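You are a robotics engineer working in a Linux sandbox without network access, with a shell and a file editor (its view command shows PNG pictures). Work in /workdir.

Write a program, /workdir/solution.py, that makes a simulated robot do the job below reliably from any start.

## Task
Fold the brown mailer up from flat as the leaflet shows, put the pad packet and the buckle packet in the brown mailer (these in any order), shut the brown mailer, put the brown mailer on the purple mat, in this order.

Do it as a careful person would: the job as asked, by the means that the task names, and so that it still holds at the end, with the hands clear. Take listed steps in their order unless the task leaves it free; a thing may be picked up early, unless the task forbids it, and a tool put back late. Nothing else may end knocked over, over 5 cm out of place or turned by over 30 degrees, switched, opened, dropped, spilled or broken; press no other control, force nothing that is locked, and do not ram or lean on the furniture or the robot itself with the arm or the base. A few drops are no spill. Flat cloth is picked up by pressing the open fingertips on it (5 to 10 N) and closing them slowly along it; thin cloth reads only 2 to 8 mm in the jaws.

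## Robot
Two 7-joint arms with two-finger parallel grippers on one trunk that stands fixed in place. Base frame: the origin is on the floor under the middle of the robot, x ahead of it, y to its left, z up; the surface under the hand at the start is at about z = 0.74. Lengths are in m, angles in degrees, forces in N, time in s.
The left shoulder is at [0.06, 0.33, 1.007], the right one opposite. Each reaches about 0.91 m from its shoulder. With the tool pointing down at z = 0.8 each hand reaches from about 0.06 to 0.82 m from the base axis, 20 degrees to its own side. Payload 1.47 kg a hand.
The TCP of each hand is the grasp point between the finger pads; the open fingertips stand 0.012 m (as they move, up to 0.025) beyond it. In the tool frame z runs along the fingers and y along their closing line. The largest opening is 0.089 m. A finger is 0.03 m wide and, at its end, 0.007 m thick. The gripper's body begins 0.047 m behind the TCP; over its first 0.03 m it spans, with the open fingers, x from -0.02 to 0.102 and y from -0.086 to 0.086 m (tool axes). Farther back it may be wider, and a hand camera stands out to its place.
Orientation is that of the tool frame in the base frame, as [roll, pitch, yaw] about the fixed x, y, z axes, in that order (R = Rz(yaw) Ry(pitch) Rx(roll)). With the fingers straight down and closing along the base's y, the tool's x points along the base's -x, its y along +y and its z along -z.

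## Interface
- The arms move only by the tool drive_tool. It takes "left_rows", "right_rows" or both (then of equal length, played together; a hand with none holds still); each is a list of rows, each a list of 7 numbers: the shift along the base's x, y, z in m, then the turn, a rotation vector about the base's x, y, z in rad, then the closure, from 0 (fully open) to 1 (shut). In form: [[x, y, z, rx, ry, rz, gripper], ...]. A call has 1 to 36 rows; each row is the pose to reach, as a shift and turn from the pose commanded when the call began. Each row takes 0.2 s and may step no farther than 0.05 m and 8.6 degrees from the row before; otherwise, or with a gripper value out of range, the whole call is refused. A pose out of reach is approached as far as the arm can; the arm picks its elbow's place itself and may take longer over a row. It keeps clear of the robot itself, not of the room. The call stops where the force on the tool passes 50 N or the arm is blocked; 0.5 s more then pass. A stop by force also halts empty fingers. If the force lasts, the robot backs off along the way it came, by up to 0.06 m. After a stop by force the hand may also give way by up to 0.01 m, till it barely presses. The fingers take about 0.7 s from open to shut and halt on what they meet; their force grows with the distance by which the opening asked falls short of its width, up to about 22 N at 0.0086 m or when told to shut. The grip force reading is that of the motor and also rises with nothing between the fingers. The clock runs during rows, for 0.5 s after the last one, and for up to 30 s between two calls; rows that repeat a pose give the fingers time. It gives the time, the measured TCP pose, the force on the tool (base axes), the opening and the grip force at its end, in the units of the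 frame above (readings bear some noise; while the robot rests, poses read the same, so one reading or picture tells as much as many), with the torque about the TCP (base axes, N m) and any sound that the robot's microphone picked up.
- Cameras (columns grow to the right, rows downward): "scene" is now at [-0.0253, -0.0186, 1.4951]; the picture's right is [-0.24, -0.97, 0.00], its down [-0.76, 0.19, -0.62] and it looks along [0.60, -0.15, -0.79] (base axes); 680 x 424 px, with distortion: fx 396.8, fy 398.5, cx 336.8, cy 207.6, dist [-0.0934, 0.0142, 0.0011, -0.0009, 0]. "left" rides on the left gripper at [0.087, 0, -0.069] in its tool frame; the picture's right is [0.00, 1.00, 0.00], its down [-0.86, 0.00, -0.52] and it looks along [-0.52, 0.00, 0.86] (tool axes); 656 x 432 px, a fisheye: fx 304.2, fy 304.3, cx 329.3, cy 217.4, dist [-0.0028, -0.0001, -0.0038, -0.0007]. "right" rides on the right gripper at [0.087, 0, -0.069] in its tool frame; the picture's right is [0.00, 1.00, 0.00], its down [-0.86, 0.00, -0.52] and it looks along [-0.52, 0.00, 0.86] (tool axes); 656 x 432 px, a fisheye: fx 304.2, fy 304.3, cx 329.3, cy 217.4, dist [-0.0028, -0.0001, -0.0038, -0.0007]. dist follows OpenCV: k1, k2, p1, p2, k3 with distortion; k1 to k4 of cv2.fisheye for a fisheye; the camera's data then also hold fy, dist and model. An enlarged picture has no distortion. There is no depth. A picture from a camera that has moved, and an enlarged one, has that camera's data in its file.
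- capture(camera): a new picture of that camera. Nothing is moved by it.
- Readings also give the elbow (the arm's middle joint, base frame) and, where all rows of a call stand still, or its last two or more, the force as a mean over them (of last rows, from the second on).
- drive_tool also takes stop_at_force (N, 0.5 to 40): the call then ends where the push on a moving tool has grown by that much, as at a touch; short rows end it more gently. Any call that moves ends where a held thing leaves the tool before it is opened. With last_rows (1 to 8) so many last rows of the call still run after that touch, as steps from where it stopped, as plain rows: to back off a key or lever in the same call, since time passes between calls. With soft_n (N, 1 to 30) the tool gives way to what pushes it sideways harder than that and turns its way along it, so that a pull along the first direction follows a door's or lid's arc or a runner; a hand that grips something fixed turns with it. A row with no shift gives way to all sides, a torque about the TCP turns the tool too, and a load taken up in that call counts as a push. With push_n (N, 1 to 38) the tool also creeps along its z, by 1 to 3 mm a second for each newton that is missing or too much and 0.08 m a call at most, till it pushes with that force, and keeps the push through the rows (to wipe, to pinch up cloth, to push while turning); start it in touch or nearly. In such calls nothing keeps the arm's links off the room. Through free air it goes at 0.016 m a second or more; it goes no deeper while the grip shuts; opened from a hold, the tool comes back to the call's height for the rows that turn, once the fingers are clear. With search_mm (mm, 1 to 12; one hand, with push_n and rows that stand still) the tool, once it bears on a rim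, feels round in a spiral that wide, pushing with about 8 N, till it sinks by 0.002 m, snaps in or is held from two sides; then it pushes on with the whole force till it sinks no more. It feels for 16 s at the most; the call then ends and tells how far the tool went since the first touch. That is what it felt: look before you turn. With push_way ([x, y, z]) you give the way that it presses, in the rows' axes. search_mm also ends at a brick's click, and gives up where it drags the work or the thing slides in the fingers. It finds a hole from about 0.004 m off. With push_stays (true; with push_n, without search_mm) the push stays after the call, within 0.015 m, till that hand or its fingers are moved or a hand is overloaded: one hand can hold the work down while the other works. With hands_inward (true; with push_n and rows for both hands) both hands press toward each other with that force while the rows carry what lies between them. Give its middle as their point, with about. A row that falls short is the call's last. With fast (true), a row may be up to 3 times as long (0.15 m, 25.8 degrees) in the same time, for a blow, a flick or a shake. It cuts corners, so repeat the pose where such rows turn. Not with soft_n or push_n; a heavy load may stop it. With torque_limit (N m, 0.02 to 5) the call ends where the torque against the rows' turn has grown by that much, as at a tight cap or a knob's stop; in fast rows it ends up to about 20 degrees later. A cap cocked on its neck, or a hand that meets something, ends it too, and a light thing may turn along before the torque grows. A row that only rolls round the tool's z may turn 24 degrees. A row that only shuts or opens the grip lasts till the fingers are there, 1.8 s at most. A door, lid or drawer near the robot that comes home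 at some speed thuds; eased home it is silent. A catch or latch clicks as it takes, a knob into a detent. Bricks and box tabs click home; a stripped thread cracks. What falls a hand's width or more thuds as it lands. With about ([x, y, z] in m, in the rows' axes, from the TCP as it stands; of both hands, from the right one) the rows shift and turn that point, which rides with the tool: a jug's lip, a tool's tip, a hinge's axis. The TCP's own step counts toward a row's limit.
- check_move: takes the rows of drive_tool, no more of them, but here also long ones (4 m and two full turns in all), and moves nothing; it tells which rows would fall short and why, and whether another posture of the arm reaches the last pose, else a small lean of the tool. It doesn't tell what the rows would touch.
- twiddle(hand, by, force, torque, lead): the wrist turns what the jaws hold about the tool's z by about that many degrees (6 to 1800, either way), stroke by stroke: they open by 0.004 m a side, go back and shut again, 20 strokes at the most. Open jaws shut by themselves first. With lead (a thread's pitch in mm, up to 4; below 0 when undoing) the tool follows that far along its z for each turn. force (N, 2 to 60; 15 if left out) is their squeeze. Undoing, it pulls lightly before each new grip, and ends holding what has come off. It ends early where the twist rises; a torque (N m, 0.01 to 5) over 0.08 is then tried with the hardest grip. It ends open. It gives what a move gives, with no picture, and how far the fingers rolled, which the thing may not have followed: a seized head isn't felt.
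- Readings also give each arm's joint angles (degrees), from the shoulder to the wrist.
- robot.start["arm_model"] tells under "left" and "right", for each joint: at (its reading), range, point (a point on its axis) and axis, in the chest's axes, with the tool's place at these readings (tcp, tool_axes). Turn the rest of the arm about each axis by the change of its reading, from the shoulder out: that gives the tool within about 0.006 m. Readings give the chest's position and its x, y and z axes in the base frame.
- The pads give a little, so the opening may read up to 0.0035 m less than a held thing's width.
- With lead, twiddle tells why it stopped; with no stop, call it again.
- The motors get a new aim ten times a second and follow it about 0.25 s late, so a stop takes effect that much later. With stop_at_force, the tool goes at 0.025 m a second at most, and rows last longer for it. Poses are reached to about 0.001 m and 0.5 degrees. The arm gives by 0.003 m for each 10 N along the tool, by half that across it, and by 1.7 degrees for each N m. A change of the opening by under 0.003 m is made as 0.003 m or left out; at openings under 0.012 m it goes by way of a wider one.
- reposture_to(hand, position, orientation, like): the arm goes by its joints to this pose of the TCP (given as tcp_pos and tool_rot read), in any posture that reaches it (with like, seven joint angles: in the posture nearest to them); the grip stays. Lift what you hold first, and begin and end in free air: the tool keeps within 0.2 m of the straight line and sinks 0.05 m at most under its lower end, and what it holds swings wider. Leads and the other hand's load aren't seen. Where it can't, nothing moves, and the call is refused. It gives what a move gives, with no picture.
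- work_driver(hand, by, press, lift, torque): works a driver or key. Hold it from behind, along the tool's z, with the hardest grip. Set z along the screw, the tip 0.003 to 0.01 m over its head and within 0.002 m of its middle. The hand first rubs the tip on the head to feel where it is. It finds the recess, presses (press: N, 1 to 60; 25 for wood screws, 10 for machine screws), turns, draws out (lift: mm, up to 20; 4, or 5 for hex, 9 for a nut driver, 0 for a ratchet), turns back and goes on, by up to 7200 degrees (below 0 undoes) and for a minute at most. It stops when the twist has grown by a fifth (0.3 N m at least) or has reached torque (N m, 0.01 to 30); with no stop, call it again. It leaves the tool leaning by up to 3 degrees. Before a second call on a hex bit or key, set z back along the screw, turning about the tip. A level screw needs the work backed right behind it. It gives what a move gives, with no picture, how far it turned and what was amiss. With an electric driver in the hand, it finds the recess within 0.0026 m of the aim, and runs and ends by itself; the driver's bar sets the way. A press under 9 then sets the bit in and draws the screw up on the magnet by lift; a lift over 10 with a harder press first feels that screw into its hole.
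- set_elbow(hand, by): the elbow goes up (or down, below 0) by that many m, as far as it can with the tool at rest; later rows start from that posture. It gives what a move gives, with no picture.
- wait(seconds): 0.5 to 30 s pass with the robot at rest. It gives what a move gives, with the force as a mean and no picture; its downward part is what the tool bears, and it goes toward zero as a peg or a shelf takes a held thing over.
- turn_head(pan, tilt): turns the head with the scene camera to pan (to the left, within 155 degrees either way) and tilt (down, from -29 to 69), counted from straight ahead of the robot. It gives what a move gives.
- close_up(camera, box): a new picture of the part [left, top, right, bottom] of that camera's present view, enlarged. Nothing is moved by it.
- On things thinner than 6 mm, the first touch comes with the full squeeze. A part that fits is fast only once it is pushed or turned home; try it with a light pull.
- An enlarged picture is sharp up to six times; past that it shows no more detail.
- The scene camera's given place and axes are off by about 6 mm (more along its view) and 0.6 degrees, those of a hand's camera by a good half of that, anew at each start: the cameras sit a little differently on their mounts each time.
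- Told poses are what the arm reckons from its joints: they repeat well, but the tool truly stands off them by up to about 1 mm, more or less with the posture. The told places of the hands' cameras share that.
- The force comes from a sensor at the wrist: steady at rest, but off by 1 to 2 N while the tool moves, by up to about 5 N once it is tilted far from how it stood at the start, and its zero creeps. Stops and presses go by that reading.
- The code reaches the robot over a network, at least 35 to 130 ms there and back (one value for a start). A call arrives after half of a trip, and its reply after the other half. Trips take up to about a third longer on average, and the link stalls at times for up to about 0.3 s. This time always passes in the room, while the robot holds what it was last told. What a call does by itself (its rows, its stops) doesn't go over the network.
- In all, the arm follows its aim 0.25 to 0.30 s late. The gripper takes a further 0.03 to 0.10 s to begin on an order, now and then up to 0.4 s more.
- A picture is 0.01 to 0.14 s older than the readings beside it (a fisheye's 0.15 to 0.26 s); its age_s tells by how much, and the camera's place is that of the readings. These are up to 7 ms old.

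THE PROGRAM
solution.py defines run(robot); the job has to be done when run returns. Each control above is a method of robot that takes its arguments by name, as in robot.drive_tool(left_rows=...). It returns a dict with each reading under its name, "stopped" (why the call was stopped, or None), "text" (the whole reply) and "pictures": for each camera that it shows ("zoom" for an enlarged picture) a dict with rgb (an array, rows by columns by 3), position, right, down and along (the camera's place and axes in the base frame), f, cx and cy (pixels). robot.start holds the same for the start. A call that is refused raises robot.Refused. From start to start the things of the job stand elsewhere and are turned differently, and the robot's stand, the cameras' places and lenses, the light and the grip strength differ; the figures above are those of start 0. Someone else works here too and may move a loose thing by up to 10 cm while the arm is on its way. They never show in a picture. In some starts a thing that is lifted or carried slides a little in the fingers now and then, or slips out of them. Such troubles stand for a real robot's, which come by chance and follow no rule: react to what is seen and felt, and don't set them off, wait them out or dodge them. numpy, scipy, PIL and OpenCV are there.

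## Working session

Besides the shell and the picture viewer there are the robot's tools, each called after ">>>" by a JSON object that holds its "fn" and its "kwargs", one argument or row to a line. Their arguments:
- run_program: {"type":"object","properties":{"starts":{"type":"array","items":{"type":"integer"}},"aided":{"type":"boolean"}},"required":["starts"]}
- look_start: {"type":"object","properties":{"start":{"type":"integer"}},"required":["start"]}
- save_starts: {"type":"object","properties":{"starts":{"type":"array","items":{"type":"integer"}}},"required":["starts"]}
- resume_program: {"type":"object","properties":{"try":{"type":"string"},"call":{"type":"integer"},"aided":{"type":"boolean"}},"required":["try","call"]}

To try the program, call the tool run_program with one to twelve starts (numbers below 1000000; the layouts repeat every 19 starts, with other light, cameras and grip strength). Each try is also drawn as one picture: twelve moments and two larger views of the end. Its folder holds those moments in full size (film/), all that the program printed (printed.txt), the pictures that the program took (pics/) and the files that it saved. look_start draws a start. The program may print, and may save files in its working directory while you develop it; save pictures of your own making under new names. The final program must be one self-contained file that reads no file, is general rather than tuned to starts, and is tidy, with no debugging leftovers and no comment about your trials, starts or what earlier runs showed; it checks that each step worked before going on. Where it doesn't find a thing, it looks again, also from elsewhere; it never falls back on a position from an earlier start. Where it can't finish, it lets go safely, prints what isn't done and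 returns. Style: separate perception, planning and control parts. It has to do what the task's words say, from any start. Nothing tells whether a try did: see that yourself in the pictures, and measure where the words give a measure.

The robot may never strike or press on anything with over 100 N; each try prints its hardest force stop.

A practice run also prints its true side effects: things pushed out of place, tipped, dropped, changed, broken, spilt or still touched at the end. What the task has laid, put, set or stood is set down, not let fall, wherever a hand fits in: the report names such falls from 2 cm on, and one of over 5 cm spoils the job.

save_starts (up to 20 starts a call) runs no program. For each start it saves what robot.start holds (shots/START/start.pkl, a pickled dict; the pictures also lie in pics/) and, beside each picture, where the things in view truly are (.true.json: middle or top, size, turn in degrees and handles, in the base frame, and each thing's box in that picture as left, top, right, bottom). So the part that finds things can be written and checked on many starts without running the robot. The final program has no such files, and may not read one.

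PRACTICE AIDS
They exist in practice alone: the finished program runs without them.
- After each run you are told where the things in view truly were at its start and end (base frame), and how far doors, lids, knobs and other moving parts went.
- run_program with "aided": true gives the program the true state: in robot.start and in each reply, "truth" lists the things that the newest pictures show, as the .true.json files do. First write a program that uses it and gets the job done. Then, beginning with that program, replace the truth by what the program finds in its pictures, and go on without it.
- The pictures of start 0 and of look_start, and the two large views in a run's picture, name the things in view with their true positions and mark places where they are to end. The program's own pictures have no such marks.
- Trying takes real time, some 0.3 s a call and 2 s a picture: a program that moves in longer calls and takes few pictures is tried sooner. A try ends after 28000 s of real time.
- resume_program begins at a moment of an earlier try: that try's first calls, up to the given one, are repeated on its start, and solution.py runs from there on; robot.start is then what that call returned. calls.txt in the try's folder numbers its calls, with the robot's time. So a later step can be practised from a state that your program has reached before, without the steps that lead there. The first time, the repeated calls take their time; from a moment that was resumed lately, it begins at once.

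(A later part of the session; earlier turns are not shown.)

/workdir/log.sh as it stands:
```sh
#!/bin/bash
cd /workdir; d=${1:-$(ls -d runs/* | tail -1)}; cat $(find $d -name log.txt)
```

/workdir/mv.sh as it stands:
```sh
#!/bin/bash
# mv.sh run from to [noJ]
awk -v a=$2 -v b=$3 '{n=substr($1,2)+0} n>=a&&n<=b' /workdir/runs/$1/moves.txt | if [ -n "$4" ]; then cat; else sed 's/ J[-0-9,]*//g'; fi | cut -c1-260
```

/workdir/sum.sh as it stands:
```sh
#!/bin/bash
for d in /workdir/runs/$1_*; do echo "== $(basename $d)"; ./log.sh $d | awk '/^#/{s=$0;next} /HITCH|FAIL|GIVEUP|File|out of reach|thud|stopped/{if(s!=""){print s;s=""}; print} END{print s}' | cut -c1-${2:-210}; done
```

>>> {"fn": "run_program", "kwargs": {
  "starts": [2,16,3,8,7,0,13,12],
  "aided": true
}}

```text
start 2: the program ran to its end; ended at 645 s after 313 calls; force stops 0; side effects: spares box lid is still touched; spares box right roll is still touched; picture: runs/067_start2/film.png
truly, at the start (base frame, m): brown mailer middle [0.537, 0.06, 0.741], turned -57.0 degrees; pad packet middle [0.519, 0.338, 0.748], turned -155.0 degrees; brown mailer inside top [0.541, 0.062, 0.743], turned -57.0 degrees; buckle packet middle [0.717, 0.36, 0.748], turned 37.0 degrees; purple mat top [0.62, -0.3, 0.742], turned -90.0 degrees; brown mailer right front ear middle [0.531, -0.073, 0.741], turned to -0.0 degrees (shut 90.0, open 0.0); brown mailer front wall middle [0.471, 0.016, 0.741], turned to 0.0 degrees (shut 90.0, open 0.0); brown mailer right outer wall middle [0.602, -0.038, 0.741], turned to -0.0 degrees (shut 90.0, open 0.0); brown mailer right wall top middle [0.619, -0.065, 0.741], turned to -0.0 degrees (shut 90.0, open 0.0); brown mailer right inner wall middle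 [0.636, -0.09, 0.741], turned to -0.0 degrees (shut 90.0, open 0.0); brown mailer left front ear middle [0.413, 0.106, 0.741], turned to -0.0 degrees (shut 90.0, open 0.0); brown mailer right back ear middle [0.662, 0.013, 0.741], turned to 0.0 degrees (shut 90.0, open 0.0); lamp box middle [0.51, 0.821, 0.761], turned -3.0 degrees; brown mailer back wall middle [0.604, 0.104, 0.741], turned to -0.0 degrees (shut 90.0, open 0.0); brown mailer left outer wall middle [0.473, 0.157, 0.741], turned to -0.0 degrees (shut 90.0, open 0.0); brown mailer left wall top middle [0.456, 0.184, 0.741], turned to -0.0 degrees (shut 90.0, open 0.0)
truly, at the end (base frame, m): brown mailer middle [0.46, 0.004, 0.741], turned -88.0 degrees; pad packet middle [0.463, 0.031, 0.751], turned 2.0 degrees; brown mailer inside top [0.464, 0.004, 0.743], turned -88.0 degrees; buckle packet middle [0.466, -0.035, 0.751], turned -178.0 degrees; purple mat top [0.62, -0.3, 0.742], turned -90.0 degrees; brown mailer right wall top middle [0.463, -0.081, 0.798], turned to 90.9 degrees (shut 90.0, open 0.0); brown mailer right outer wall middle [0.463, -0.085, 0.77], turned to 89.5 degrees (shut 90.0, open 0.0); brown mailer right lid wing middle [0.464, -0.073, 0.775], turned to 88.9 degrees (shut 90.0, open 0.0); brown mailer right inner wall middle [0.463, -0.077, 0.771], turned to 88.3 degrees (shut 90.0, open 0.0); brown mailer lid middle [0.46, 0.004, 0.796], turned to 91.3 degrees (shut 90.0, open 0.0); brown mailer left wall top middle [0.457, 0.089, 0.798], turned to 91.5 degrees (shut 90.0, open 0.0); brown mailer right front ear middle [0.434, -0.082, 0.769], turned to 89.4 degrees (shut 90.0, open 0.0); brown mailer left lid wing middle [0.458, 0.081, 0.775], turned to 88.9 degrees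 (shut 90.0, open 0.0); brown mailer left front ear middle [0.428, 0.088, 0.769], turned to 89.4 degrees (shut 90.0, open 0.0); brown mailer left inner wall middle [0.457, 0.085, 0.771], turned to 87.8 degrees (shut 90.0, open 0.0); brown mailer tuck flap middle [0.411, 0.002, 0.769], turned to 88.2 degrees (shut 90.0, open 0.0)
truly, parts that move: brown mailer right front ear turns from 90 (shut) to 0 (open) degrees: -0 at the start, -59 to 159.8 on the way, 89.4 at the end; brown mailer front wall turns from 90 (shut) to 0 (open) degrees: 0 at the start, -0.3 to 155.1 on the way, 89.6 at the end; brown mailer right outer wall turns from 90 (shut) to 0 (open) degrees: -0 at the start, -0 to 91.4 on the way, 89.5 at the end; brown mailer right wall top turns from 90 (shut) to 0 (open) degrees: -0 at the start, -0 to 94 on the way, 90.9 at the end; brown mailer right inner wall turns from 90 (shut) to 0 (open) degrees: -0 at the start, -0 to 120.5 on the way, 88.3 at the end; brown mailer left front ear turns from 90 (shut) to 0 (open) degrees: -0 at the start, -59 to 160 on the way, 89.4 at the end; brown mailer right back ear turns from 90 (shut) to 0 (open) degrees: 0 at the start, -52.8 to 154.1 on the way, 89.5 at the end; brown mailer back wall turns from 90 (shut) to 0 (open) degrees: -0 at the start, -0 to 155.7 on the way, 89.7 at the end

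start 16: the program ran to its end; ended at 647 s after 304 calls; force stops 0; side effects: spares box lid is still touched; spares box right roll is still touched; picture: runs/067_start16/film.png
truly, at the start (base frame, m): brown mailer middle [0.539, 0.054, 0.741], turned -46.0 degrees; pad packet middle [0.469, 0.433, 0.748], turned -47.0 degrees; brown mailer inside top [0.542, 0.057, 0.743], turned -46.0 degrees; buckle packet middle [0.477, 0.309, 0.748], turned -40.0 degrees; purple mat top [0.57, -0.3, 0.742], turned -90.0 degrees; brown mailer right front ear middle [0.557, -0.078, 0.741], turned to -0.0 degrees (shut 90.0, open 0.0); brown mailer front wall middle [0.481, -0.001, 0.741], turned to 0.0 degrees (shut 90.0, open 0.0); brown mailer left inner wall middle [0.414, 0.184, 0.741], turned to -0.0 degrees (shut 90.0, open 0.0); brown mailer left wall top middle [0.436, 0.161, 0.741], turned to -0.0 degrees (shut 90.0, open 0.0); brown mailer left outer wall middle [0.458, 0.138, 0.741], turned to -0.0 degrees (shut 90.0, open 0.0); brown mailer left back ear middle [0.521, 0.186, 0.741], turned to 0.0 degrees (shut 90.0, open 0.0); brown mailer right outer wall middle [0.62, -0.03, 0.741], turned to -0.0 degrees (shut 90.0, open 0.0); brown mailer left front ear middle [0.408, 0.077, 0.741], turned to -0.0 degrees (shut 90.0, open 0.0); brown mailer right wall top middle [0.642, -0.053, 0.741], turned to -0.0 degrees (shut 90.0, open 0.0); brown mailer right inner wall middle [0.664, -0.076, 0.741], turned to -0.0 degrees (shut 90.0, open 0.0); brown mailer left lid wing middle [0.586, 0.234, 0.741], turned to 0.0 degrees (shut 90.0, open 0.0)
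truly, at the end (base frame, m): brown mailer middle [0.462, 0.003, 0.741], turned -89.0 degrees; pad packet middle [0.464, 0.03, 0.751], turned 180.0 degrees; brown mailer inside top [0.466, 0.003, 0.743], turned -89.0 degrees; buckle packet middle [0.465, -0.036, 0.751], turned 180.0 degrees; purple mat top [0.57, -0.3, 0.742], turned -90.0 degrees; brown mailer right wall top middle [0.463, -0.083, 0.798], turned to 90.9 degrees (shut 90.0, open 0.0); brown mailer right outer wall middle [0.463, -0.086, 0.77], turned to 89.6 degrees (shut 90.0, open 0.0); brown mailer right lid wing middle [0.463, -0.075, 0.775], turned to 88.9 degrees (shut 90.0, open 0.0); brown mailer right inner wall middle [0.463, -0.079, 0.771], turned to 88.4 degrees (shut 90.0, open 0.0); brown mailer lid middle [0.462, 0.003, 0.796], turned to 91.3 degrees (shut 90.0, open 0.0); brown mailer right front ear middle [0.433, -0.083, 0.769], turned to 90.0 degrees (shut 90.0, open 0.0); brown mailer left wall top middle [0.461, 0.088, 0.798], turned to 92.6 degrees (shut 90.0, open 0.0); brown mailer left lid wing middle [0.462, 0.08, 0.775], turned to 88.9 degrees (shut 90.0, open 0.0); brown mailer tuck flap middle [0.413, 0.002, 0.769], turned to 88.2 degrees (shut 90.0, open 0.0); brown mailer left front ear middle [0.431, 0.087, 0.769], turned to 89.4 degrees (shut 90.0, open 0.0); brown mailer front wall middle [0.41, 0.002, 0.77], turned to 89.1 degrees (shut 90.0, open 0.0)
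truly, parts that move: brown mailer right front ear turns from 90 (shut) to 0 (open) degrees: -0 at the start, -62.9 to 160.8 on the way, 90 at the end; brown mailer front wall turns from 90 (shut) to 0 (open) degrees: 0 at the start, 0 to 156.3 on the way, 89.1 at the end; brown mailer left inner wall turns from 90 (shut) to 0 (open) degrees: -0 at the start, -0 to 112.4 on the way, 86.7 at the end; brown mailer left wall top turns from 90 (shut) to 0 (open) degrees: -0 at the start, -0.6 to 94.2 on the way, 92.6 at the end; brown mailer left outer wall turns from 90 (shut) to 0 (open) degrees: -0 at the start, -0.1 to 90.4 on the way, 89.5 at the end; brown mailer left back ear turns from 90 (shut) to 0 (open) degrees: 0 at the start, -50.5 to 155.1 on the way, 89.4 at the end; brown mailer right outer wall turns from 90 (shut) to 0 (open) degrees: -0 at the start, -0 to 90.6 on the way, 89.6 at the end; brown mailer left front ear turns from 90 (shut) to 0 (open) degrees: -0 at the start, -62.9 to 159.2 on the way, 89.4 at the end

start 3: the program ran to its end; ended at 689 s after 325 calls; force stops 0; side effects: spares box lid is still touched; spares box right roll is still touched; picture: runs/067_start3/film.png
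truly, at the start (base frame, m): brown mailer middle [0.482, -0.086, 0.742], turned -94.0 degrees; pad packet middle [0.478, 0.319, 0.748], turned -126.0 degrees; brown mailer inside top [0.486, -0.086, 0.743], turned -94.0 degrees; buckle packet middle [0.668, 0.158, 0.748], turned -56.0 degrees; purple mat top [0.57, -0.4, 0.742], turned -90.0 degrees; brown mailer right front ear middle [0.395, -0.187, 0.742], turned to -0.0 degrees (shut 90.0, open 0.0); brown mailer right outer wall middle [0.473, -0.202, 0.742], turned to 1.0 degrees (shut 90.0, open 0.0); brown mailer right wall top middle [0.471, -0.234, 0.743], turned to 0.1 degrees (shut 90.0, open 0.0); brown mailer left inner wall middle [0.494, 0.094, 0.742], turned to -0.0 degrees (shut 90.0, open 0.0); brown mailer front wall middle [0.402, -0.08, 0.742], turned to 0.0 degrees (shut 90.0, open 0.0); brown mailer left wall top middle [0.492, 0.063, 0.742], turned to -0.0 degrees (shut 90.0, open 0.0); brown mailer right inner wall middle [0.469, -0.265, 0.743], turned to 0.0 degrees (shut 90.0, open 0.0); brown mailer left front ear middle [0.411, 0.027, 0.742], turned to 0.0 degrees (shut 90.0, open 0.0); brown mailer left outer wall middle [0.49, 0.031, 0.742], turned to 0.1 degrees (shut 90.0, open 0.0); brown mailer right back ear middle [0.552, -0.198, 0.742], turned to -0.0 degrees (shut 90.0, open 0.0); brown mailer back wall middle [0.561, -0.091, 0.742], turned to -0.0 degrees (shut 90.0, open 0.0)
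truly, at the end (base frame, m): brown mailer middle [0.459, 0.002, 0.741], turned -89.0 degrees; pad packet middle [0.462, 0.029, 0.751], turned -179.0 degrees; brown mailer inside top [0.463, 0.003, 0.743], turned -89.0 degrees; buckle packet middle [0.461, -0.039, 0.751], turned -179.0 degrees; brown mailer right wall top middle [0.46, -0.082, 0.798], turned to 91.3 degrees (shut 90.0, open 0.0); brown mailer right outer wall middle [0.46, -0.086, 0.77], turned to 89.8 degrees (shut 90.0, open 0.0); brown mailer right lid wing middle [0.461, -0.075, 0.775], turned to 88.9 degrees (shut 90.0, open 0.0); brown mailer right inner wall middle [0.46, -0.079, 0.771], turned to 87.9 degrees (shut 90.0, open 0.0); brown mailer lid middle [0.459, 0.002, 0.796], turned to 91.3 degrees (shut 90.0, open 0.0); brown mailer left wall top middle [0.457, 0.088, 0.798], turned to 91.5 degrees (shut 90.0, open 0.0); brown mailer right front ear middle [0.431, -0.083, 0.769], turned to 90.0 degrees (shut 90.0, open 0.0); brown mailer left lid wing middle [0.459, 0.08, 0.775], turned to 88.9 degrees (shut 90.0, open 0.0); brown mailer left front ear middle [0.428, 0.087, 0.769], turned to 89.4 degrees (shut 90.0, open 0.0); brown mailer tuck flap middle [0.41, 0.002, 0.769], turned to 88.2 degrees (shut 90.0, open 0.0); brown mailer left inner wall middle [0.458, 0.084, 0.771], turned to 87.8 degrees (shut 90.0, open 0.0); brown mailer front wall middle [0.407, 0.002, 0.77], turned to 89.1 degrees (shut 90.0, open 0.0)
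truly, parts that move: brown mailer right front ear turns from 90 (shut) to 0 (open) degrees: -0 at the start, -60.3 to 160.6 on the way, 90 at the end; brown mailer right outer wall turns from 90 (shut) to 0 (open) degrees: 1 at the start, -0 to 90.9 on the way, 89.8 at the end; brown mailer right wall top turns from 90 (shut) to 0 (open) degrees: 0.1 at the start, 0 to 94.1 on the way, 91.3 at the end; brown mailer left inner wall turns from 90 (shut) to 0 (open) degrees: -0 at the start, -0 to 112 on the way, 87.8 at the end; brown mailer front wall turns from 90 (shut) to 0 (open) degrees: 0 at the start, 0 to 155.5 on the way, 89.1 at the end; brown mailer left wall top turns from 90 (shut) to 0 (open) degrees: -0 at the start, -0.6 to 94.2 on the way, 91.5 at the end; brown mailer right inner wall turns from 90 (shut) to 0 (open) degrees: 0 at the start, 0 to 119.3 on the way, 87.9 at the end; brown mailer left front ear turns from 90 (shut) to 0 (open) degrees: 0 at the start, -60.3 to 158.9 on the way, 89.4 at the end

start 8: the program ran to its end; ended at 688 s after 314 calls; force stops 0; side effects: spares box lid is still touched; spares box right roll is still touched; picture: runs/067_start8/film.png
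truly, at the start (base frame, m): brown mailer middle [0.43, -0.156, 0.742], turned -60.0 degrees; pad packet middle [0.345, 0.15, 0.748], turned 4.0 degrees; brown mailer inside top [0.434, -0.154, 0.743], turned -60.0 degrees; buckle packet middle [0.55, 0.197, 0.748], turned -36.0 degrees; purple mat top [0.47, -0.45, 0.742], turned -90.0 degrees; brown mailer right inner wall middle [0.52, -0.311, 0.743], turned to 0.0 degrees (shut 90.0, open 0.0); brown mailer right wall top middle [0.505, -0.285, 0.743], turned to 0.0 degrees (shut 90.0, open 0.0); brown mailer right outer wall middle [0.489, -0.257, 0.742], turned to 1.1 degrees (shut 90.0, open 0.0); brown mailer right front ear middle [0.416, -0.288, 0.742], turned to -0.0 degrees (shut 90.0, open 0.0); brown mailer left lid wing middle [0.518, 0.008, 0.742], turned to 0.0 degrees (shut 90.0, open 0.0); brown mailer left back ear middle [0.444, -0.024, 0.742], turned to 0.0 degrees (shut 90.0, open 0.0); brown mailer right back ear middle [0.552, -0.209, 0.742], turned to -0.0 degrees (shut 90.0, open 0.0); brown mailer left inner wall middle [0.34, 0.0, 0.742], turned to 0.0 degrees (shut 90.0, open 0.0); brown mailer left wall top middle [0.355, -0.027, 0.742], turned to 0.0 degrees (shut 90.0, open 0.0); brown mailer left outer wall middle [0.371, -0.055, 0.742], turned to 0.0 degrees (shut 90.0, open 0.0); brown mailer lid middle [0.567, -0.076, 0.742], turned to -0.0 degrees (shut 90.0, open 0.0)
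truly, at the end (base frame, m): brown mailer middle [0.459, 0.001, 0.741], turned -90.0 degrees; pad packet middle [0.463, 0.027, 0.751], turned -180.0 degrees; brown mailer inside top [0.463, 0.001, 0.743], turned -90.0 degrees; buckle packet middle [0.464, -0.039, 0.751], turned -179.0 degrees; purple mat top [0.47, -0.45, 0.742], turned -90.0 degrees; brown mailer right wall top middle [0.46, -0.084, 0.798], turned to 91.4 degrees (shut 90.0, open 0.0); brown mailer right outer wall middle [0.46, -0.087, 0.77], turned to 89.8 degrees (shut 90.0, open 0.0); brown mailer right lid wing middle [0.46, -0.076, 0.775], turned to 88.9 degrees (shut 90.0, open 0.0); brown mailer right inner wall middle [0.459, -0.08, 0.771], turned to 87.8 degrees (shut 90.0, open 0.0); brown mailer lid middle [0.459, 0.001, 0.796], turned to 91.3 degrees (shut 90.0, open 0.0); brown mailer right front ear middle [0.43, -0.084, 0.769], turned to 89.8 degrees (shut 90.0, open 0.0); brown mailer left wall top middle [0.458, 0.087, 0.798], turned to 92.7 degrees (shut 90.0, open 0.0); brown mailer left lid wing middle [0.459, 0.079, 0.776], turned to 88.9 degrees (shut 90.0, open 0.0); brown mailer left front ear middle [0.429, 0.086, 0.769], turned to 89.4 degrees (shut 90.0, open 0.0); brown mailer tuck flap middle [0.41, 0.001, 0.769], turned to 88.2 degrees (shut 90.0, open 0.0); brown mailer front wall middle [0.407, 0.001, 0.77], turned to 89.1 degrees (shut 90.0, open 0.0)
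truly, parts that move: brown mailer right inner wall turns from 90 (shut) to 0 (open) degrees: 0 at the start, 0 to 117.8 on the way, 87.8 at the end; brown mailer right wall top turns from 90 (shut) to 0 (open) degrees: 0 at the start, 0 to 94.2 on the way, 91.4 at the end; brown mailer right outer wall turns from 90 (shut) to 0 (open) degrees: 1.1 at the start, 0 to 91 on the way, 89.8 at the end; brown mailer right front ear turns from 90 (shut) to 0 (open) degrees: -0 at the start, -54.8 to 159.4 on the way, 89.8 at the end; brown mailer left lid wing turns from 90 (shut) to 0 (open) degrees: 0 at the start, -4 to 153.6 on the way, 88.9 at the end; brown mailer left back ear turns from 90 (shut) to 0 (open) degrees: 0 at the start, -52.1 to 155.8 on the way, 89.4 at the end; brown mailer right back ear turns from 90 (shut) to 0 (open) degrees: -0 at the start, -52.1 to 153.4 on the way, 89.5 at the end; brown mailer left inner wall turns from 90 (shut) to 0 (open) degrees: 0 at the start, 0 to 110.7 on the way, 86.6 at the end

start 7: the program ran to its end; ended at 745 s after 330 calls; force stops 0; side effects: spares box lid is still touched; spares box right roll is still touched; picture: runs/067_start7/film.png
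truly, at the start (base frame, m): brown mailer middle [0.567, -0.083, 0.741], turned -63.0 degrees; pad packet middle [0.835, 0.209, 0.748], turned -152.0 degrees; brown mailer inside top [0.571, -0.081, 0.743], turned -63.0 degrees; buckle packet middle [0.601, 0.33, 0.748], turned -140.0 degrees; purple mat top [0.62, -0.45, 0.742], turned -90.0 degrees; brown mailer front wall middle [0.496, -0.119, 0.741], turned to 0.0 degrees (shut 90.0, open 0.0); lamp box middle [0.51, 0.671, 0.761], turned -3.0 degrees; brown mailer right front ear middle [0.546, -0.214, 0.741], turned to -0.0 degrees (shut 90.0, open 0.0); brown mailer left front ear middle [0.448, -0.023, 0.741], turned to -0.0 degrees (shut 90.0, open 0.0); pad box middle [0.51, 0.759, 0.756], turned -2.0 degrees; brown mailer right outer wall middle [0.62, -0.187, 0.741], turned to -0.0 degrees (shut 90.0, open 0.0); brown mailer left outer wall middle [0.514, 0.021, 0.741], turned to -0.0 degrees (shut 90.0, open 0.0); brown mailer right wall top middle [0.635, -0.215, 0.741], turned to -0.0 degrees (shut 90.0, open 0.0); brown mailer left wall top middle [0.499, 0.049, 0.741], turned to -0.0 degrees (shut 90.0, open 0.0); header sign middle [0.69, 0.695, 0.785], turned 0.0 degrees; brown mailer right inner wall middle [0.649, -0.243, 0.741], turned to -0.0 degrees (shut 90.0, open 0.0)
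truly, at the end (base frame, m): brown mailer middle [0.46, 0.001, 0.741], turned -88.0 degrees; pad packet middle [0.464, 0.026, 0.751], turned 3.0 degrees; brown mailer inside top [0.464, 0.001, 0.743], turned -88.0 degrees; buckle packet middle [0.466, -0.04, 0.751], turned 3.0 degrees; purple mat top [0.62, -0.45, 0.742], turned -90.0 degrees; brown mailer right wall top middle [0.463, -0.084, 0.798], turned to 91.2 degrees (shut 90.0, open 0.0); brown mailer right outer wall middle [0.464, -0.087, 0.77], turned to 89.6 degrees (shut 90.0, open 0.0); brown mailer right lid wing middle [0.464, -0.076, 0.775], turned to 88.9 degrees (shut 90.0, open 0.0); brown mailer right inner wall middle [0.463, -0.08, 0.771], turned to 88.1 degrees (shut 90.0, open 0.0); brown mailer lid middle [0.46, 0.001, 0.796], turned to 91.3 degrees (shut 90.0, open 0.0); brown mailer right front ear middle [0.434, -0.085, 0.769], turned to 90.0 degrees (shut 90.0, open 0.0); brown mailer left wall top middle [0.457, 0.086, 0.798], turned to 91.8 degrees (shut 90.0, open 0.0); brown mailer left lid wing middle [0.458, 0.078, 0.775], turned to 88.9 degrees (shut 90.0, open 0.0); brown mailer tuck flap middle [0.411, -0.001, 0.769], turned to 88.2 degrees (shut 90.0, open 0.0); brown mailer front wall middle [0.408, -0.001, 0.77], turned to 89.1 degrees (shut 90.0, open 0.0); brown mailer left front ear middle [0.427, 0.085, 0.769], turned to 89.4 degrees (shut 90.0, open 0.0)
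truly, parts that move: brown mailer front wall turns from 90 (shut) to 0 (open) degrees: 0 at the start, -0.1 to 155.8 on the way, 89.1 at the end; brown mailer right front ear turns from 90 (shut) to 0 (open) degrees: -0 at the start, -61.4 to 159 on the way, 90 at the end; brown mailer left front ear turns from 90 (shut) to 0 (open) degrees: -0 at the start, -61.4 to 161.5 on the way, 89.4 at the end; brown mailer right outer wall turns from 90 (shut) to 0 (open) degrees: -0 at the start, -0 to 90.5 on the way, 89.6 at the end; brown mailer left outer wall turns from 90 (shut) to 0 (open) degrees: -0 at the start, -0.1 to 90.8 on the way, 89.5 at the end; brown mailer right wall top turns from 90 (shut) to 0 (open) degrees: -0 at the start, -0 to 94.1 on the way, 91.2 at the end; brown mailer left wall top turns from 90 (shut) to 0 (open) degrees: -0 at the start, -0.6 to 94.6 on the way, 91.8 at the end; brown mailer right inner wall turns from 90 (shut) to 0 (open) degrees: -0 at the start, -0 to 122.6 on the way, 88.1 at the end

start 0: the program ran to its end; ended at 776 s after 361 calls; force stops 0; side effects: spares box lid is still touched; spares box right roll is still touched; picture: runs/067_start0/film.png
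truly, at the start (base frame, m): brown mailer middle [0.697, -0.086, 0.741], turned 92.0 degrees; pad packet middle [0.518, 0.122, 0.748], turned -80.0 degrees; brown mailer inside top [0.693, -0.086, 0.743], turned 92.0 degrees; buckle packet middle [0.478, 0.209, 0.748], turned -5.0 degrees; purple mat top [0.62, -0.45, 0.742], turned -90.0 degrees; brown mailer right lid wing middle [0.535, 0.006, 0.741], turned to 0.0 degrees (shut 90.0, open 0.0); brown mailer left lid wing middle [0.542, -0.189, 0.741], turned to 0.0 degrees (shut 90.0, open 0.0); brown mailer right back ear middle [0.615, 0.019, 0.741], turned to 0.0 degrees (shut 90.0, open 0.0); brown mailer tuck flap middle [0.464, -0.094, 0.741], turned to -0.0 degrees (shut 90.0, open 0.0); brown mailer lid middle [0.539, -0.091, 0.741], turned to -0.0 degrees (shut 90.0, open 0.0); brown mailer left back ear middle [0.623, -0.196, 0.741], turned to 0.0 degrees (shut 90.0, open 0.0); brown mailer right inner wall middle [0.691, 0.094, 0.741], turned to -0.0 degrees (shut 90.0, open 0.0); brown mailer right wall top middle [0.692, 0.063, 0.741], turned to -0.0 degrees (shut 90.0, open 0.0); brown mailer right outer wall middle [0.693, 0.031, 0.741], turned to -0.0 degrees (shut 90.0, open 0.0); brown mailer back wall middle [0.617, -0.089, 0.741], turned to -0.0 degrees (shut 90.0, open 0.0); brown mailer left wall top middle [0.703, -0.235, 0.741], turned to -0.0 degrees (shut 90.0, open 0.0)
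truly, at the end (base frame, m): brown mailer middle [0.46, -0.001, 0.741], turned -89.0 degrees; pad packet middle [0.464, 0.024, 0.751], turned -179.0 degrees; brown mailer inside top [0.464, -0.001, 0.743], turned -89.0 degrees; buckle packet middle [0.466, -0.043, 0.751], turned -178.0 degrees; brown mailer right wall top middle [0.462, -0.086, 0.798], turned to 90.9 degrees (shut 90.0, open 0.0); brown mailer right outer wall middle [0.462, -0.09, 0.77], turned to 89.6 degrees (shut 90.0, open 0.0); brown mailer right lid wing middle [0.463, -0.079, 0.775], turned to 88.9 degrees (shut 90.0, open 0.0); brown mailer right inner wall middle [0.462, -0.083, 0.771], turned to 88.4 degrees (shut 90.0, open 0.0); brown mailer lid middle [0.461, -0.001, 0.796], turned to 91.3 degrees (shut 90.0, open 0.0); brown mailer right front ear middle [0.433, -0.087, 0.769], turned to 90.0 degrees (shut 90.0, open 0.0); brown mailer left wall top middle [0.458, 0.084, 0.798], turned to 91.3 degrees (shut 90.0, open 0.0); brown mailer left lid wing middle [0.459, 0.076, 0.776], turned to 88.9 degrees (shut 90.0, open 0.0); brown mailer tuck flap middle [0.411, -0.003, 0.769], turned to 88.2 degrees (shut 90.0, open 0.0); brown mailer front wall middle [0.408, -0.003, 0.77], turned to 89.1 degrees (shut 90.0, open 0.0); brown mailer left front ear middle [0.429, 0.083, 0.769], turned to 89.4 degrees (shut 90.0, open 0.0); brown mailer left inner wall middle [0.458, 0.08, 0.771], turned to 88.0 degrees (shut 90.0, open 0.0)
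truly, parts that move: brown mailer right lid wing turns from 90 (shut) to 0 (open) degrees: 0 at the start, -10 to 153.3 on the way, 88.9 at the end; brown mailer left lid wing turns from 90 (shut) to 0 (open) degrees: 0 at the start, 0 to 153.8 on the way, 88.9 at the end; brown mailer right back ear turns from 90 (shut) to 0 (open) degrees: 0 at the start, -45.6 to 152.5 on the way, 89.5 at the end; brown mailer tuck flap turns from 90 (shut) to 0 (open) degrees: -0 at the start, -0.5 to 125.4 on the way, 88.2 at the end; brown mailer lid turns from 90 (shut) to 0 (open) degrees: -0 at the start, -3.6 to 91.3 on the way, 91.3 at the end; brown mailer left back ear turns from 90 (shut) to 0 (open) degrees: 0 at the start, -45.6 to 154.8 on the way, 89.4 at the end; brown mailer right inner wall turns from 90 (shut) to 0 (open) degrees: -0 at the start, -0 to 122.8 on the way, 88.4 at the end; brown mailer right wall top turns from 90 (shut) to 0 (open) degrees: -0 at the start, -0 to 94.1 on the way, 90.9 at the end

start 13: the program ran to its end; ended at 687 s after 316 calls; force stops 0; side effects: spares box lid is still touched; spares box right roll is still touched; picture: runs/067_start13/film.png
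truly, at the start (base frame, m): brown mailer middle [0.478, -0.043, 0.741], turned -170.0 degrees; pad packet middle [0.414, 0.207, 0.748], turned -100.0 degrees; brown mailer inside top [0.479, -0.047, 0.743], turned -170.0 degrees; buckle packet middle [0.575, 0.192, 0.748], turned -61.0 degrees; purple mat top [0.52, -0.45, 0.742], turned -90.0 degrees; lamp box middle [0.41, 0.671, 0.761], turned -3.0 degrees; header sign middle [0.59, 0.695, 0.785], turned 0.0 degrees; brown mailer lid middle [0.505, -0.199, 0.741], turned to -0.0 degrees (shut 90.0, open 0.0); pad box middle [0.41, 0.759, 0.756], turned -2.0 degrees; brown mailer tuck flap middle [0.518, -0.273, 0.741], turned to -0.0 degrees (shut 90.0, open 0.0); brown mailer back wall middle [0.492, -0.122, 0.741], turned to -0.0 degrees (shut 90.0, open 0.0); brown mailer right lid wing middle [0.409, -0.216, 0.741], turned to 0.0 degrees (shut 90.0, open 0.0); brown mailer left lid wing middle [0.602, -0.183, 0.741], turned to 0.0 degrees (shut 90.0, open 0.0); brown mailer right back ear middle [0.386, -0.138, 0.741], turned to 0.0 degrees (shut 90.0, open 0.0); brown mailer left back ear middle [0.598, -0.102, 0.741], turned to 0.0 degrees (shut 90.0, open 0.0); brown mailer right outer wall middle [0.363, -0.063, 0.741], turned to -0.0 degrees (shut 90.0, open 0.0)
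truly, at the end (base frame, m): brown mailer middle [0.457, 0.002, 0.741], turned -88.0 degrees; pad packet middle [0.457, 0.026, 0.751], turned -178.0 degrees; brown mailer inside top [0.461, 0.002, 0.743], turned -88.0 degrees; buckle packet middle [0.462, -0.039, 0.751], turned -178.0 degrees; purple mat top [0.52, -0.45, 0.742], turned -90.0 degrees; brown mailer right wall top middle [0.461, -0.083, 0.798], turned to 91.0 degrees (shut 90.0, open 0.0); brown mailer right outer wall middle [0.461, -0.086, 0.77], turned to 89.5 degrees (shut 90.0, open 0.0); brown mailer right lid wing middle [0.461, -0.075, 0.775], turned to 88.9 degrees (shut 90.0, open 0.0); brown mailer right inner wall middle [0.461, -0.079, 0.771], turned to 88.3 degrees (shut 90.0, open 0.0); brown mailer lid middle [0.458, 0.002, 0.796], turned to 91.3 degrees (shut 90.0, open 0.0); brown mailer right front ear middle [0.431, -0.084, 0.769], turned to 89.4 degrees (shut 90.0, open 0.0); brown mailer left wall top middle [0.454, 0.087, 0.798], turned to 92.6 degrees (shut 90.0, open 0.0); brown mailer left lid wing middle [0.455, 0.08, 0.775], turned to 89.0 degrees (shut 90.0, open 0.0); brown mailer tuck flap middle [0.409, 0.0, 0.769], turned to 88.2 degrees (shut 90.0, open 0.0); brown mailer front wall middle [0.406, 0.0, 0.77], turned to 89.1 degrees (shut 90.0, open 0.0); brown mailer left front ear middle [0.425, 0.086, 0.769], turned to 89.4 degrees (shut 90.0, open 0.0)
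truly, parts that move: brown mailer lid turns from 90 (shut) to 0 (open) degrees: -0 at the start, -5.9 to 91.3 on the way, 91.3 at the end; brown mailer tuck flap turns from 90 (shut) to 0 (open) degrees: -0 at the start, -0.3 to 125 on the way, 88.2 at the end; brown mailer back wall turns from 90 (shut) to 0 (open) degrees: -0 at the start, -0 to 156.7 on the way, 89.5 at the end; brown mailer right lid wing turns from 90 (shut) to 0 (open) degrees: 0 at the start, -8.3 to 151.6 on the way, 88.9 at the end; brown mailer left lid wing turns from 90 (shut) to 0 (open) degrees: 0 at the start, -5.2 to 155 on the way, 89 at the end; brown mailer right back ear turns from 90 (shut) to 0 (open) degrees: 0 at the start, -56.3 to 154.1 on the way, 89.5 at the end; brown mailer left back ear turns from 90 (shut) to 0 (open) degrees: 0 at the start, -56.3 to 156.6 on the way, 89.4 at the end; brown mailer right outer wall turns from 90 (shut) to 0 (open) degrees: -0 at the start, -0 to 90.8 on the way, 89.5 at the end

start 12: the program ran to its end; ended at 696 s after 334 calls; force stops 2, the hardest at 57 N; side effects: spares box flap is still touched; spare pads is still touched; picture: runs/067_start12/film.png
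truly, at the start (base frame, m): brown mailer middle [0.617, 0.097, 0.741], turned -151.0 degrees; pad packet middle [0.526, 0.332, 0.748], turned 158.0 degrees; brown mailer inside top [0.619, 0.094, 0.743], turned -151.0 degrees; buckle packet middle [0.775, 0.319, 0.748], turned -137.0 degrees; purple mat top [0.62, -0.4, 0.742], turned -90.0 degrees; brown mailer right front ear middle [0.485, 0.113, 0.741], turned to -0.0 degrees (shut 90.0, open 0.0); brown mailer front wall middle [0.578, 0.167, 0.741], turned to 0.0 degrees (shut 90.0, open 0.0); brown mailer right outer wall middle [0.515, 0.04, 0.741], turned to -0.0 degrees (shut 90.0, open 0.0); brown mailer right inner wall middle [0.46, 0.009, 0.741], turned to -0.0 degrees (shut 90.0, open 0.0); brown mailer right wall top middle [0.487, 0.024, 0.741], turned to -0.0 degrees (shut 90.0, open 0.0); brown mailer left front ear middle [0.672, 0.218, 0.741], turned to -0.0 degrees (shut 90.0, open 0.0); brown mailer right back ear middle [0.562, -0.024, 0.741], turned to 0.0 degrees (shut 90.0, open 0.0); brown mailer left outer wall middle [0.719, 0.154, 0.741], turned to -0.0 degrees (shut 90.0, open 0.0); brown mailer right lid wing middle [0.61, -0.089, 0.741], turned to 0.0 degrees (shut 90.0, open 0.0); brown mailer back wall middle [0.656, 0.027, 0.741], turned to -0.0 degrees (shut 90.0, open 0.0); brown mailer left wall top middle [0.747, 0.17, 0.741], turned to -0.0 degrees (shut 90.0, open 0.0)
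truly, at the end (base frame, m): brown mailer middle [0.495, -0.201, 0.771], turned -96.0 degrees; pad packet middle [0.482, -0.155, 0.87], turned -6.0 degrees; brown mailer inside top [0.499, -0.202, 0.772], turned -96.0 degrees; buckle packet middle [0.486, -0.172, 0.79], turned 179.0 degrees; purple mat top [0.62, -0.4, 0.742], turned -90.0 degrees; brown mailer left wall top middle [0.512, -0.134, 0.846], turned to 92.9 degrees (shut 90.0, open 0.0); brown mailer left lid wing middle [0.553, -0.136, 0.889], turned to 0.2 degrees (shut 90.0, open 0.0); brown mailer left inner wall middle [0.508, -0.13, 0.819], turned to 86.4 degrees (shut 90.0, open 0.0); brown mailer left outer wall middle [0.509, -0.123, 0.82], turned to 89.5 degrees (shut 90.0, open 0.0); brown mailer left front ear middle [0.48, -0.124, 0.822], turned to 89.4 degrees (shut 90.0, open 0.0); brown mailer left back ear middle [0.537, -0.128, 0.814], turned to 89.4 degrees (shut 90.0, open 0.0); brown mailer lid middle [0.542, -0.23, 0.865], turned to 23.1 degrees (shut 90.0, open 0.0); brown mailer tuck flap middle [0.522, -0.246, 0.935], turned to 3.9 degrees (shut 90.0, open 0.0); brown mailer front wall middle [0.449, -0.205, 0.806], turned to 90.6 degrees (shut 90.0, open 0.0); brown mailer back wall middle [0.55, -0.212, 0.791], turned to 89.0 degrees (shut 90.0, open 0.0); brown mailer right wall top middle [0.494, -0.298, 0.805], turned to 92.7 degrees (shut 90.0, open 0.0)
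truly, parts that move: brown mailer right front ear turns from 90 (shut) to 0 (open) degrees: -0 at the start, -62.1 to 160.4 on the way, 89.4 at the end; brown mailer front wall turns from 90 (shut) to 0 (open) degrees: 0 at the start, -0.3 to 156.1 on the way, 90.6 at the end; brown mailer right outer wall turns from 90 (shut) to 0 (open) degrees: -0 at the start, -0 to 91.1 on the way, 89.5 at the end; brown mailer right inner wall turns from 90 (shut) to 0 (open) degrees: -0 at the start, -0 to 119 on the way, 86.4 at the end; brown mailer right wall top turns from 90 (shut) to 0 (open) degrees: -0 at the start, -0 to 94.1 on the way, 92.7 at the end; brown mailer left front ear turns from 90 (shut) to 0 (open) degrees: -0 at the start, -62.1 to 161.1 on the way, 89.4 at the end; brown mailer right back ear turns from 90 (shut) to 0 (open) degrees: 0 at the start, -44.8 to 153 on the way, 89.4 at the end; brown mailer left outer wall turns from 90 (shut) to 0 (open) degrees: -0 at the start, -0.1 to 90.6 on the way, 89.5 at the end
```

```bash
cd /workdir; ./sum.sh 067 230
```

```text
== 067_start0
#137 t=331 real=795 roll the right wall over
  #153 HITCH the side wall did not close
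  #170 HITCH the side wall did not close
#349 t=746 real=2154 shut the lid
File "solution.py", line 1442, in attempt | File "solution.py", line 1865, in shut | TypeError: slice indices must be integers or None or have an __index__ method | 

== 067_start12
#54 t=130 real=362 fold the back wall up
  #73 HITCH the pad lost the flap's edge
#114 t=268 real=678 fold the right ears in
  #123 ['crease', 'fold_ears'] ['stopped in row 23 (left hand): the force on the tool passed its limit at 50 N (the readings are from after the stop); the commanded pose is now the measured one']
  #123 HITCH stopped in row 23 (left hand): the force on the tool passed its limit at 50 N (the readings are from after the stop); the commanded pose is now the measured one
#253 t=544 real=1545 put the buckle packet in
  #266 ['set_down', 'pack'] ["stopped in row 15 (left hand): the force on the tool changed by as much as was asked; the commanded pose now lies on the row's line, as far along as the tool got"]
  #270 TRACK FAIL 0.521 err -71.1,-19.8,2.9
  #273 HITCH the mailer is not where it was
#277 t=588 real=1669 put the pad packet in
  #289 ['set_down', 'pack'] ["stopped in row 3 (left hand): the force on the tool changed by as much as was asked; the commanded pose now lies on the row's line, as far along as the tool got"]
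  #295 TRACK FAIL 0.493 err -67.7,-2.1,6.1
  #297 HITCH the mailer is not where it was
  #312 ['set_down', 'pack'] ["stopped in row 3 (left hand): the force on the tool changed by as much as was asked; the commanded pose now lies on the row's line, as far along as the tool got"]
  #318 TRACK FAIL 0.453 err -57.4,-4.6,2.2
  #320 HITCH the mailer is not where it was
  #334 ['pack'] ['stopped in row 31 (left hand): the force on the tool passed its limit at 57 N (the readings are from after the stop); the commanded pose is now the measured one']
  #334 HITCH stopped in row 31 (left hand): the force on the tool passed its limit at 57 N (the readings are from after the stop); the commanded pose is now the measured one
GIVEUP stopped in row 31 (left hand): the force on the tool passed its limit at 57 N (the readings are from after the stop); the commanded pose is now the measured one

== 067_start13
#304 t=655 real=1809 shut the lid
File "solution.py", line 1442, in attempt | File "solution.py", line 1865, in shut | TypeError: slice indices must be integers or None or have an __index__ method | 

== 067_start16
#292 t=617 real=1792 shut the lid
File "solution.py", line 1442, in attempt | File "solution.py", line 1865, in shut | TypeError: slice indices must be integers or None or have an __index__ method | 

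== 067_start2
#301 t=615 real=1694 shut the lid
File "solution.py", line 1442, in attempt | File "solution.py", line 1865, in shut | TypeError: slice indices must be integers or None or have an __index__ method | 

== 067_start3
#62 t=121 real=303 fold the back wall up
  #78 HITCH the pad lost the flap's edge
#313 t=658 real=1822 shut the lid
File "solution.py", line 1442, in attempt | File "solution.py", line 1865, in shut | TypeError: slice indices must be integers or None or have an __index__ method | 

== 067_start7
#52 t=122 real=322 fold the back wall up
  #72 HITCH the back wall did not come up
#318 t=715 real=1965 shut the lid
File "solution.py", line 1442, in attempt | File "solution.py", line 1865, in shut | TypeError: slice indices must be integers or None or have an __index__ method | 

== 067_start8
#302 t=656 real=1910 shut the lid
File "solution.py", line 1442, in attempt | File "solution.py", line 1865, in shut | TypeError: slice indices must be integers or None or have an __index__ method | 
```

```bash
cd /workdir; ./mv.sh 067_start12 114 130 J; echo; ./mv.sh 067_start12 253 276
```

```text
#115 repose<hold_down l -115.1,-12.8,132.8 g69.4 F-0.3,-0.2,-0.1 J-81,32,100,145,-16,27,-138 | 
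#117 hold_down<hold_for l -45.4,-3.0,82.7 g0.0 F-0.7,-0.5,-0.5 J-50,27,77,142,-14,15,-133 | 
#118 press<hold_down l -44.2,-2.3,4.7 g0.0 F-0.1,-0.7,4.4 J-28,33,51,141,-20,2,-132 | 
#119 press<hold_down l -44.4,-2.2,3.6 g0.0 F-4.0,-3.5,14.1 J-28,33,51,141,-20,2,-132 | 
#120 press<hold_down l -44.5,-2.2,3.5 g0.0 F-0.4,-0.2,14.4 J-28,33,51,142,-20,1,-132 | 
#121 press<hold_down l -44.5,-2.2,3.3 g0.0 F-3.3,-1.9,19.7 J-28,33,51,142,-20,1,-132 | 
#123 crease<fold_ears r 114.1,28.5,17.9 g0.0 F-0.8,-1.4,0.5 J-74,77,69,143,-114,27,-75 | back=90 RBE=54 box -4.4,454.2,-8.0
#124 retreat<withdraw r 170.1,5.4,84.3 g25.0 F-0.6,-0.3,0.3 J-94,66,81,156,-90,23,-93 | back=87 lid=10
#125 repose<_wait_at r 250.4,10.2,169.8 g25.0 F-0.4,0.4,0.4 J-81,59,112,133,-53,84,-95 | RBE=37
#126 lift<let_go l -44.5,-0.1,93.3 g0.0 F-0.2,0.3,-0.1 J-53,28,80,142,-16,16,-131 | 
#127 let_go<withdraw l -168.9,-14.8,129.1 g0.0 F-0.5,-0.1,-0.1 J-91,38,101,146,-21,31,-141 | 
#128 repose<_wait_at l -246.2,-49.8,170.3 g0.0 F-0.3,0.3,0.2 J-84,53,112,133,-49,79,-98 | 
#129 repose<hold_down l -115.1,-13.2,132.5 g0.0 F-0.5,-0.1,-0.3 J-83,32,101,145,-14,28,-139 | 

#254 repose<_wait_at l -433.7,-100.5,249.2 g0.0 F0.2,0.1,0.0 | 
#258 repose<pick l -319.4,775.7,95.1 g0.0 F0.2,-0.2,0.2 | 
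#259 pick<pack l -319.4,774.8,40.3 g65.9 F0.2,-0.3,0.3 | 
#261 pick<pack l -320.9,773.4,27.7 g65.9 F0.1,-0.2,-0.1 | 
#262 pick<pack l -320.9,773.4,5.0 g65.9 F0.3,-0.2,-0.1 | 
#263 pick<pack l -321.1,773.4,30.3 g39.7 F0.0,-0.1,-0.3 |  buc -320.0,773.0,-47.0 z34 t0
#265 pack l 38.9,3.4,89.4 g39.7 F-0.1,0.1,-0.1 | lid=14 box 76.0,495.2,0.5 buc 38.0,478.0,-87.0 z93 t13
#266 set_down<pack l 39.8,3.6,26.8 g39.7 F-0.1,0.0,-0.4 |  box 74.3,494.2,0.0
#267 set_down<pack l 35.5,-0.6,110.3 g47.7 F0.0,0.2,0.0 |  box 70.5,493.8,0.0
#268 pack l -169.2,-10.4,120.2 g47.7 F0.0,-0.2,0.0 | 
#269 repose<_wait_at l -435.4,-101.0,249.7 g47.7 F-0.1,0.5,-0.5 | 
#271 repose<_wait_at l -250.6,-6.3,170.6 g47.7 F0.3,-0.2,0.0 | 
#272 repose<_wait_at r 248.2,-32.7,170.1 g0.0 F-0.3,0.4,0.4 | 
#274 repose<_wait_at l -250.0,-19.0,170.0 g47.7 F-0.2,0.1,-0.1 | 
#275 repose<_wait_at r 250.4,-20.0,169.8 g0.0 F-0.3,0.6,0.1 | 
#276 repose<_wait_at l -498.4,-143.8,249.9 g47.7 F0.4,0.1,0.0 | 
```

```bash
cd /workdir && ./mv.sh 067_start0 118 190 | cut -c1-200; ./log.sh runs/067_start0 | awk '{n=substr($1,2)+0} n>=100&&n<=190' | cut -c1-120
```

```text
#118 let_go<fold_back l -170.0,-16.5,120.1 g70.0 F-0.2,1.4,0.1 | 
#119 repose<_wait_at l -250.0,-21.3,169.7 g70.0 F0.3,-0.2,-0.1 | 
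#122 repose<hold_down l -115.0,-13.1,133.3 g70.0 F-0.4,0.8,0.5 | 
#124 hold_down<hold_for l -45.1,-2.7,82.9 g0.0 F0.0,0.8,0.0 | 
#125 press<hold_down l -44.6,-3.3,4.2 g0.0 F-0.7,0.1,3.7 | 
#126 press<hold_down l -44.4,-3.0,3.1 g0.0 F0.2,-1.2,12.1 | 
#127 press<hold_down l -44.4,-3.0,2.8 g0.0 F-2.9,-0.5,17.8 | 
#128 press<hold_down l -44.4,-3.0,2.9 g0.0 F0.8,0.0,17.1 | 
#130 crease<fold_ears r 55.1,28.0,20.0 g0.0 F0.2,-0.8,-0.6 | back=74 RBE=152
#131 wait<crease  | 
#132 crease<fold_ears r 171.1,14.2,85.0 g0.0 F0.0,0.1,-0.8 | RBE=88
#133 crease<fold_ears r 56.1,-24.7,19.7 g0.0 F0.2,0.6,-0.4 | RFE=158
#134 wait<crease  | fron=81
#135 crease<fold_ears r 166.8,-27.4,85.0 g0.0 F0.0,0.0,-0.6 | RFE=91
#136 repose<_wait_at r 251.3,-3.5,170.5 g0.0 F0.0,-0.2,0.2 | 
#140 roll_side r 182.7,-26.9,103.2 g60.5 F0.0,0.0,-0.2 | 
#141 crack<roll_side r 182.9,-27.0,11.5 g60.5 F0.0,0.1,-0.1 | 
#142 crack<roll_side r 175.9,-25.9,4.0 g61.6 F2.7,-1.3,5.2 | 
#143 crack<roll_side r 175.1,-26.0,4.1 g61.9 F4.6,-0.4,5.4 | 
#144 crack<roll_side r 172.7,-25.8,24.8 g61.2 F3.8,-0.1,0.0 | RW=6 RC=6 RL=6
#145 crack<roll_side r 165.2,-26.0,45.6 g61.2 F3.6,0.0,0.6 | RW=12 RC=11 RL=10
#146 crack<roll_side r 154.2,-26.2,64.8 g61.2 F2.6,0.4,0.4 | RW=20 RC=14 RL=13
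#147 crack<roll_side r 139.5,-26.6,80.6 g60.9 F1.9,-0.6,0.3 | RW=29 RC=17
#148 crack<roll_side r 182.2,-26.6,22.2 g60.5 F-0.1,0.0,-0.2 | RW=11 RC=5 RL=1
#149 crease<roll_side r 31.1,-19.1,60.1 g31.8 F-0.1,0.5,3.2 | RW=89 RC=70 RL=25 RBE=98
#150 wait<crease  | RC=72
#151 crease<roll_side r 54.1,-19.6,135.5 g31.8 F0.2,0.1,0.0 | RL=10
#152 roll_side r 68.8,-19.7,51.4 g45.8 F0.3,0.4,2.5 | RW=92 RC=70 RL=28 RFE=98 RBE=104
#153 roll_side r 84.0,-20.1,22.3 g16.1 F-4.2,0.2,-0.7 | RW=90 RC=53 RL=116 RFE=89 RBE=89 box 3.0,460.0,-4.0
#154 let_go<withdraw r 84.2,-20.3,108.6 g84.3 F-0.1,0.1,0.0 | RW=51 RC=38 RL=60
#155 let_go<withdraw r 170.3,-35.0,120.0 g84.3 F0.2,0.0,-0.1 | 
#156 repose<_wait_at r 251.1,-3.2,170.3 g84.3 F0.0,0.1,0.0 | RBE=86
#158 lift<let_go l -43.1,-4.6,85.1 g0.0 F-0.6,1.2,0.5 | 
#159 let_go<withdraw l -170.5,-19.6,120.0 g0.0 F-0.2,1.2,0.5 | 
#160 repose<_wait_at l -248.2,-36.6,169.8 g0.0 F0.3,0.1,0.1 | 
#162 repose<hold_down l -115.4,-13.4,133.1 g0.0 F-0.3,0.7,0.7 | 
#164 hold_down<hold_for l -45.2,-3.0,82.7 g0.0 F0.0,1.3,0.4 | 
#165 press<hold_down l -45.1,-2.5,4.2 g0.0 F-1.4,0.9,4.0 | 
#166 press<hold_down l -44.8,-2.8,3.2 g0.0 F-0.2,-1.0,11.9 | 
#167 press<hold_down l -44.8,-2.8,2.9 g0.0 F0.5,0.7,16.3 | 
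#169 roll_side r 69.2,-19.9,50.2 g46.9 F0.8,-0.7,-0.5 | RW=86 RC=42 RL=67 RBE=88
#170 roll_side r 84.7,-20.4,20.8 g13.3 F-3.0,0.6,-4.4 | RW=90 RC=55 RL=118 RBE=90 box 5.2,459.6,-4.0
#171 let_go<withdraw r 85.4,-20.5,106.4 g84.3 F-0.1,-0.2,-0.1 | RW=51 RC=37 RL=66
#172 let_go<withdraw r 170.1,-36.0,120.3 g84.3 F0.0,-0.2,0.0 | 
#173 repose<_wait_at r 251.2,-2.4,170.3 g84.3 F-0.2,0.0,0.4 | RBE=85
#175 lift<let_go l -44.2,-4.2,84.9 g0.0 F0.0,0.9,0.5 | 
#176 let_go<withdraw l -169.7,-18.5,120.1 g0.0 F-0.5,0.8,0.3 | 
#177 repose<_wait_at l -247.8,-37.0,170.0 g0.0 F0.2,-0.1,0.2 | 
#179 repose<hold_down l -115.0,-13.4,133.0 g0.0 F-0.2,0.8,0.9 | 
#181 hold_down<hold_for l -44.6,-3.3,83.5 g0.0 F-0.3,0.9,1.0 | 
#182 press<hold_down l -44.8,-2.3,4.1 g0.0 F-1.3,0.9,4.5 | 
#183 press<hold_down l -45.0,-2.2,3.3 g0.0 F-0.1,-0.9,11.7 | 
#184 press<hold_down l -44.9,-2.1,3.0 g0.0 F-1.6,-1.3,18.3 | 
#185 press<hold_down l -45.0,-2.2,2.9 g0.0 F-1.5,-0.6,20.1 | 
#187 roll_side r 69.6,-20.2,50.3 g46.5 F0.8,-0.1,-0.3 | RW=86 RC=40 RL=69 RBE=88
#188 roll_side r 86.1,-20.1,21.7 g10.1 F0.0,-1.6,-1.0 | back=76 RW=90 RC=55 RL=123 RBE=90 box 8.0,460.2,-4.0
#189 lift<let_go l -44.4,-2.6,85.4 g0.0 F-0.4,1.2,0.8 | 
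#190 let_go<roll_side l -169.6,-18.1,120.4 g0.0 F-0.1,0.9,0.9 | RC=57
  #120 read 92 {'back': 87, 'LBE': -19, 'RBE': -19}
  #120 read 72 {'fron': 82}
#120 t=296 real=727 push the tray out
  #121 track 0.043 err 0.2,-0.5,0.2
#121 t=296 real=729 fold the right ears in
  #123 track 0.040 err 0.3,-0.7,0.3
  #129 track 0.039 err 0.3,-0.7,0.2
  #137 read 74 {'back': 73}
  #137 read 80 {'fron': 81}
  #137 read 96 {'RBE': 88}
  #137 read 92 {'RFE': 91}
#137 t=331 real=795 roll the right wall over
  #138 read flat {'RW': 0, 'RC': 0, 'RL': 0}
  #139 track 0.005 err 0.4,-0.7,0.2
  #153 HITCH the side wall did not close
  #157 read sprung {'RW': 51, 'RC': 38, 'RL': 60}
  #161 read sprung {'RW': 51, 'RC': 38, 'RL': 60}
  #163 track 0.014 err 0.5,-0.9,0.1
  #168 track 0.010 err 0.7,-0.9,0.1
  #170 HITCH the side wall did not close
  #174 read sprung {'RW': 51, 'RC': 37, 'RL': 66}
  #178 read sprung {'RW': 51, 'RC': 37, 'RL': 66}
  #180 track 0.021 err 1.0,-0.9,0.0
  #186 track 0.016 err 0.4,-0.9,-0.0
```

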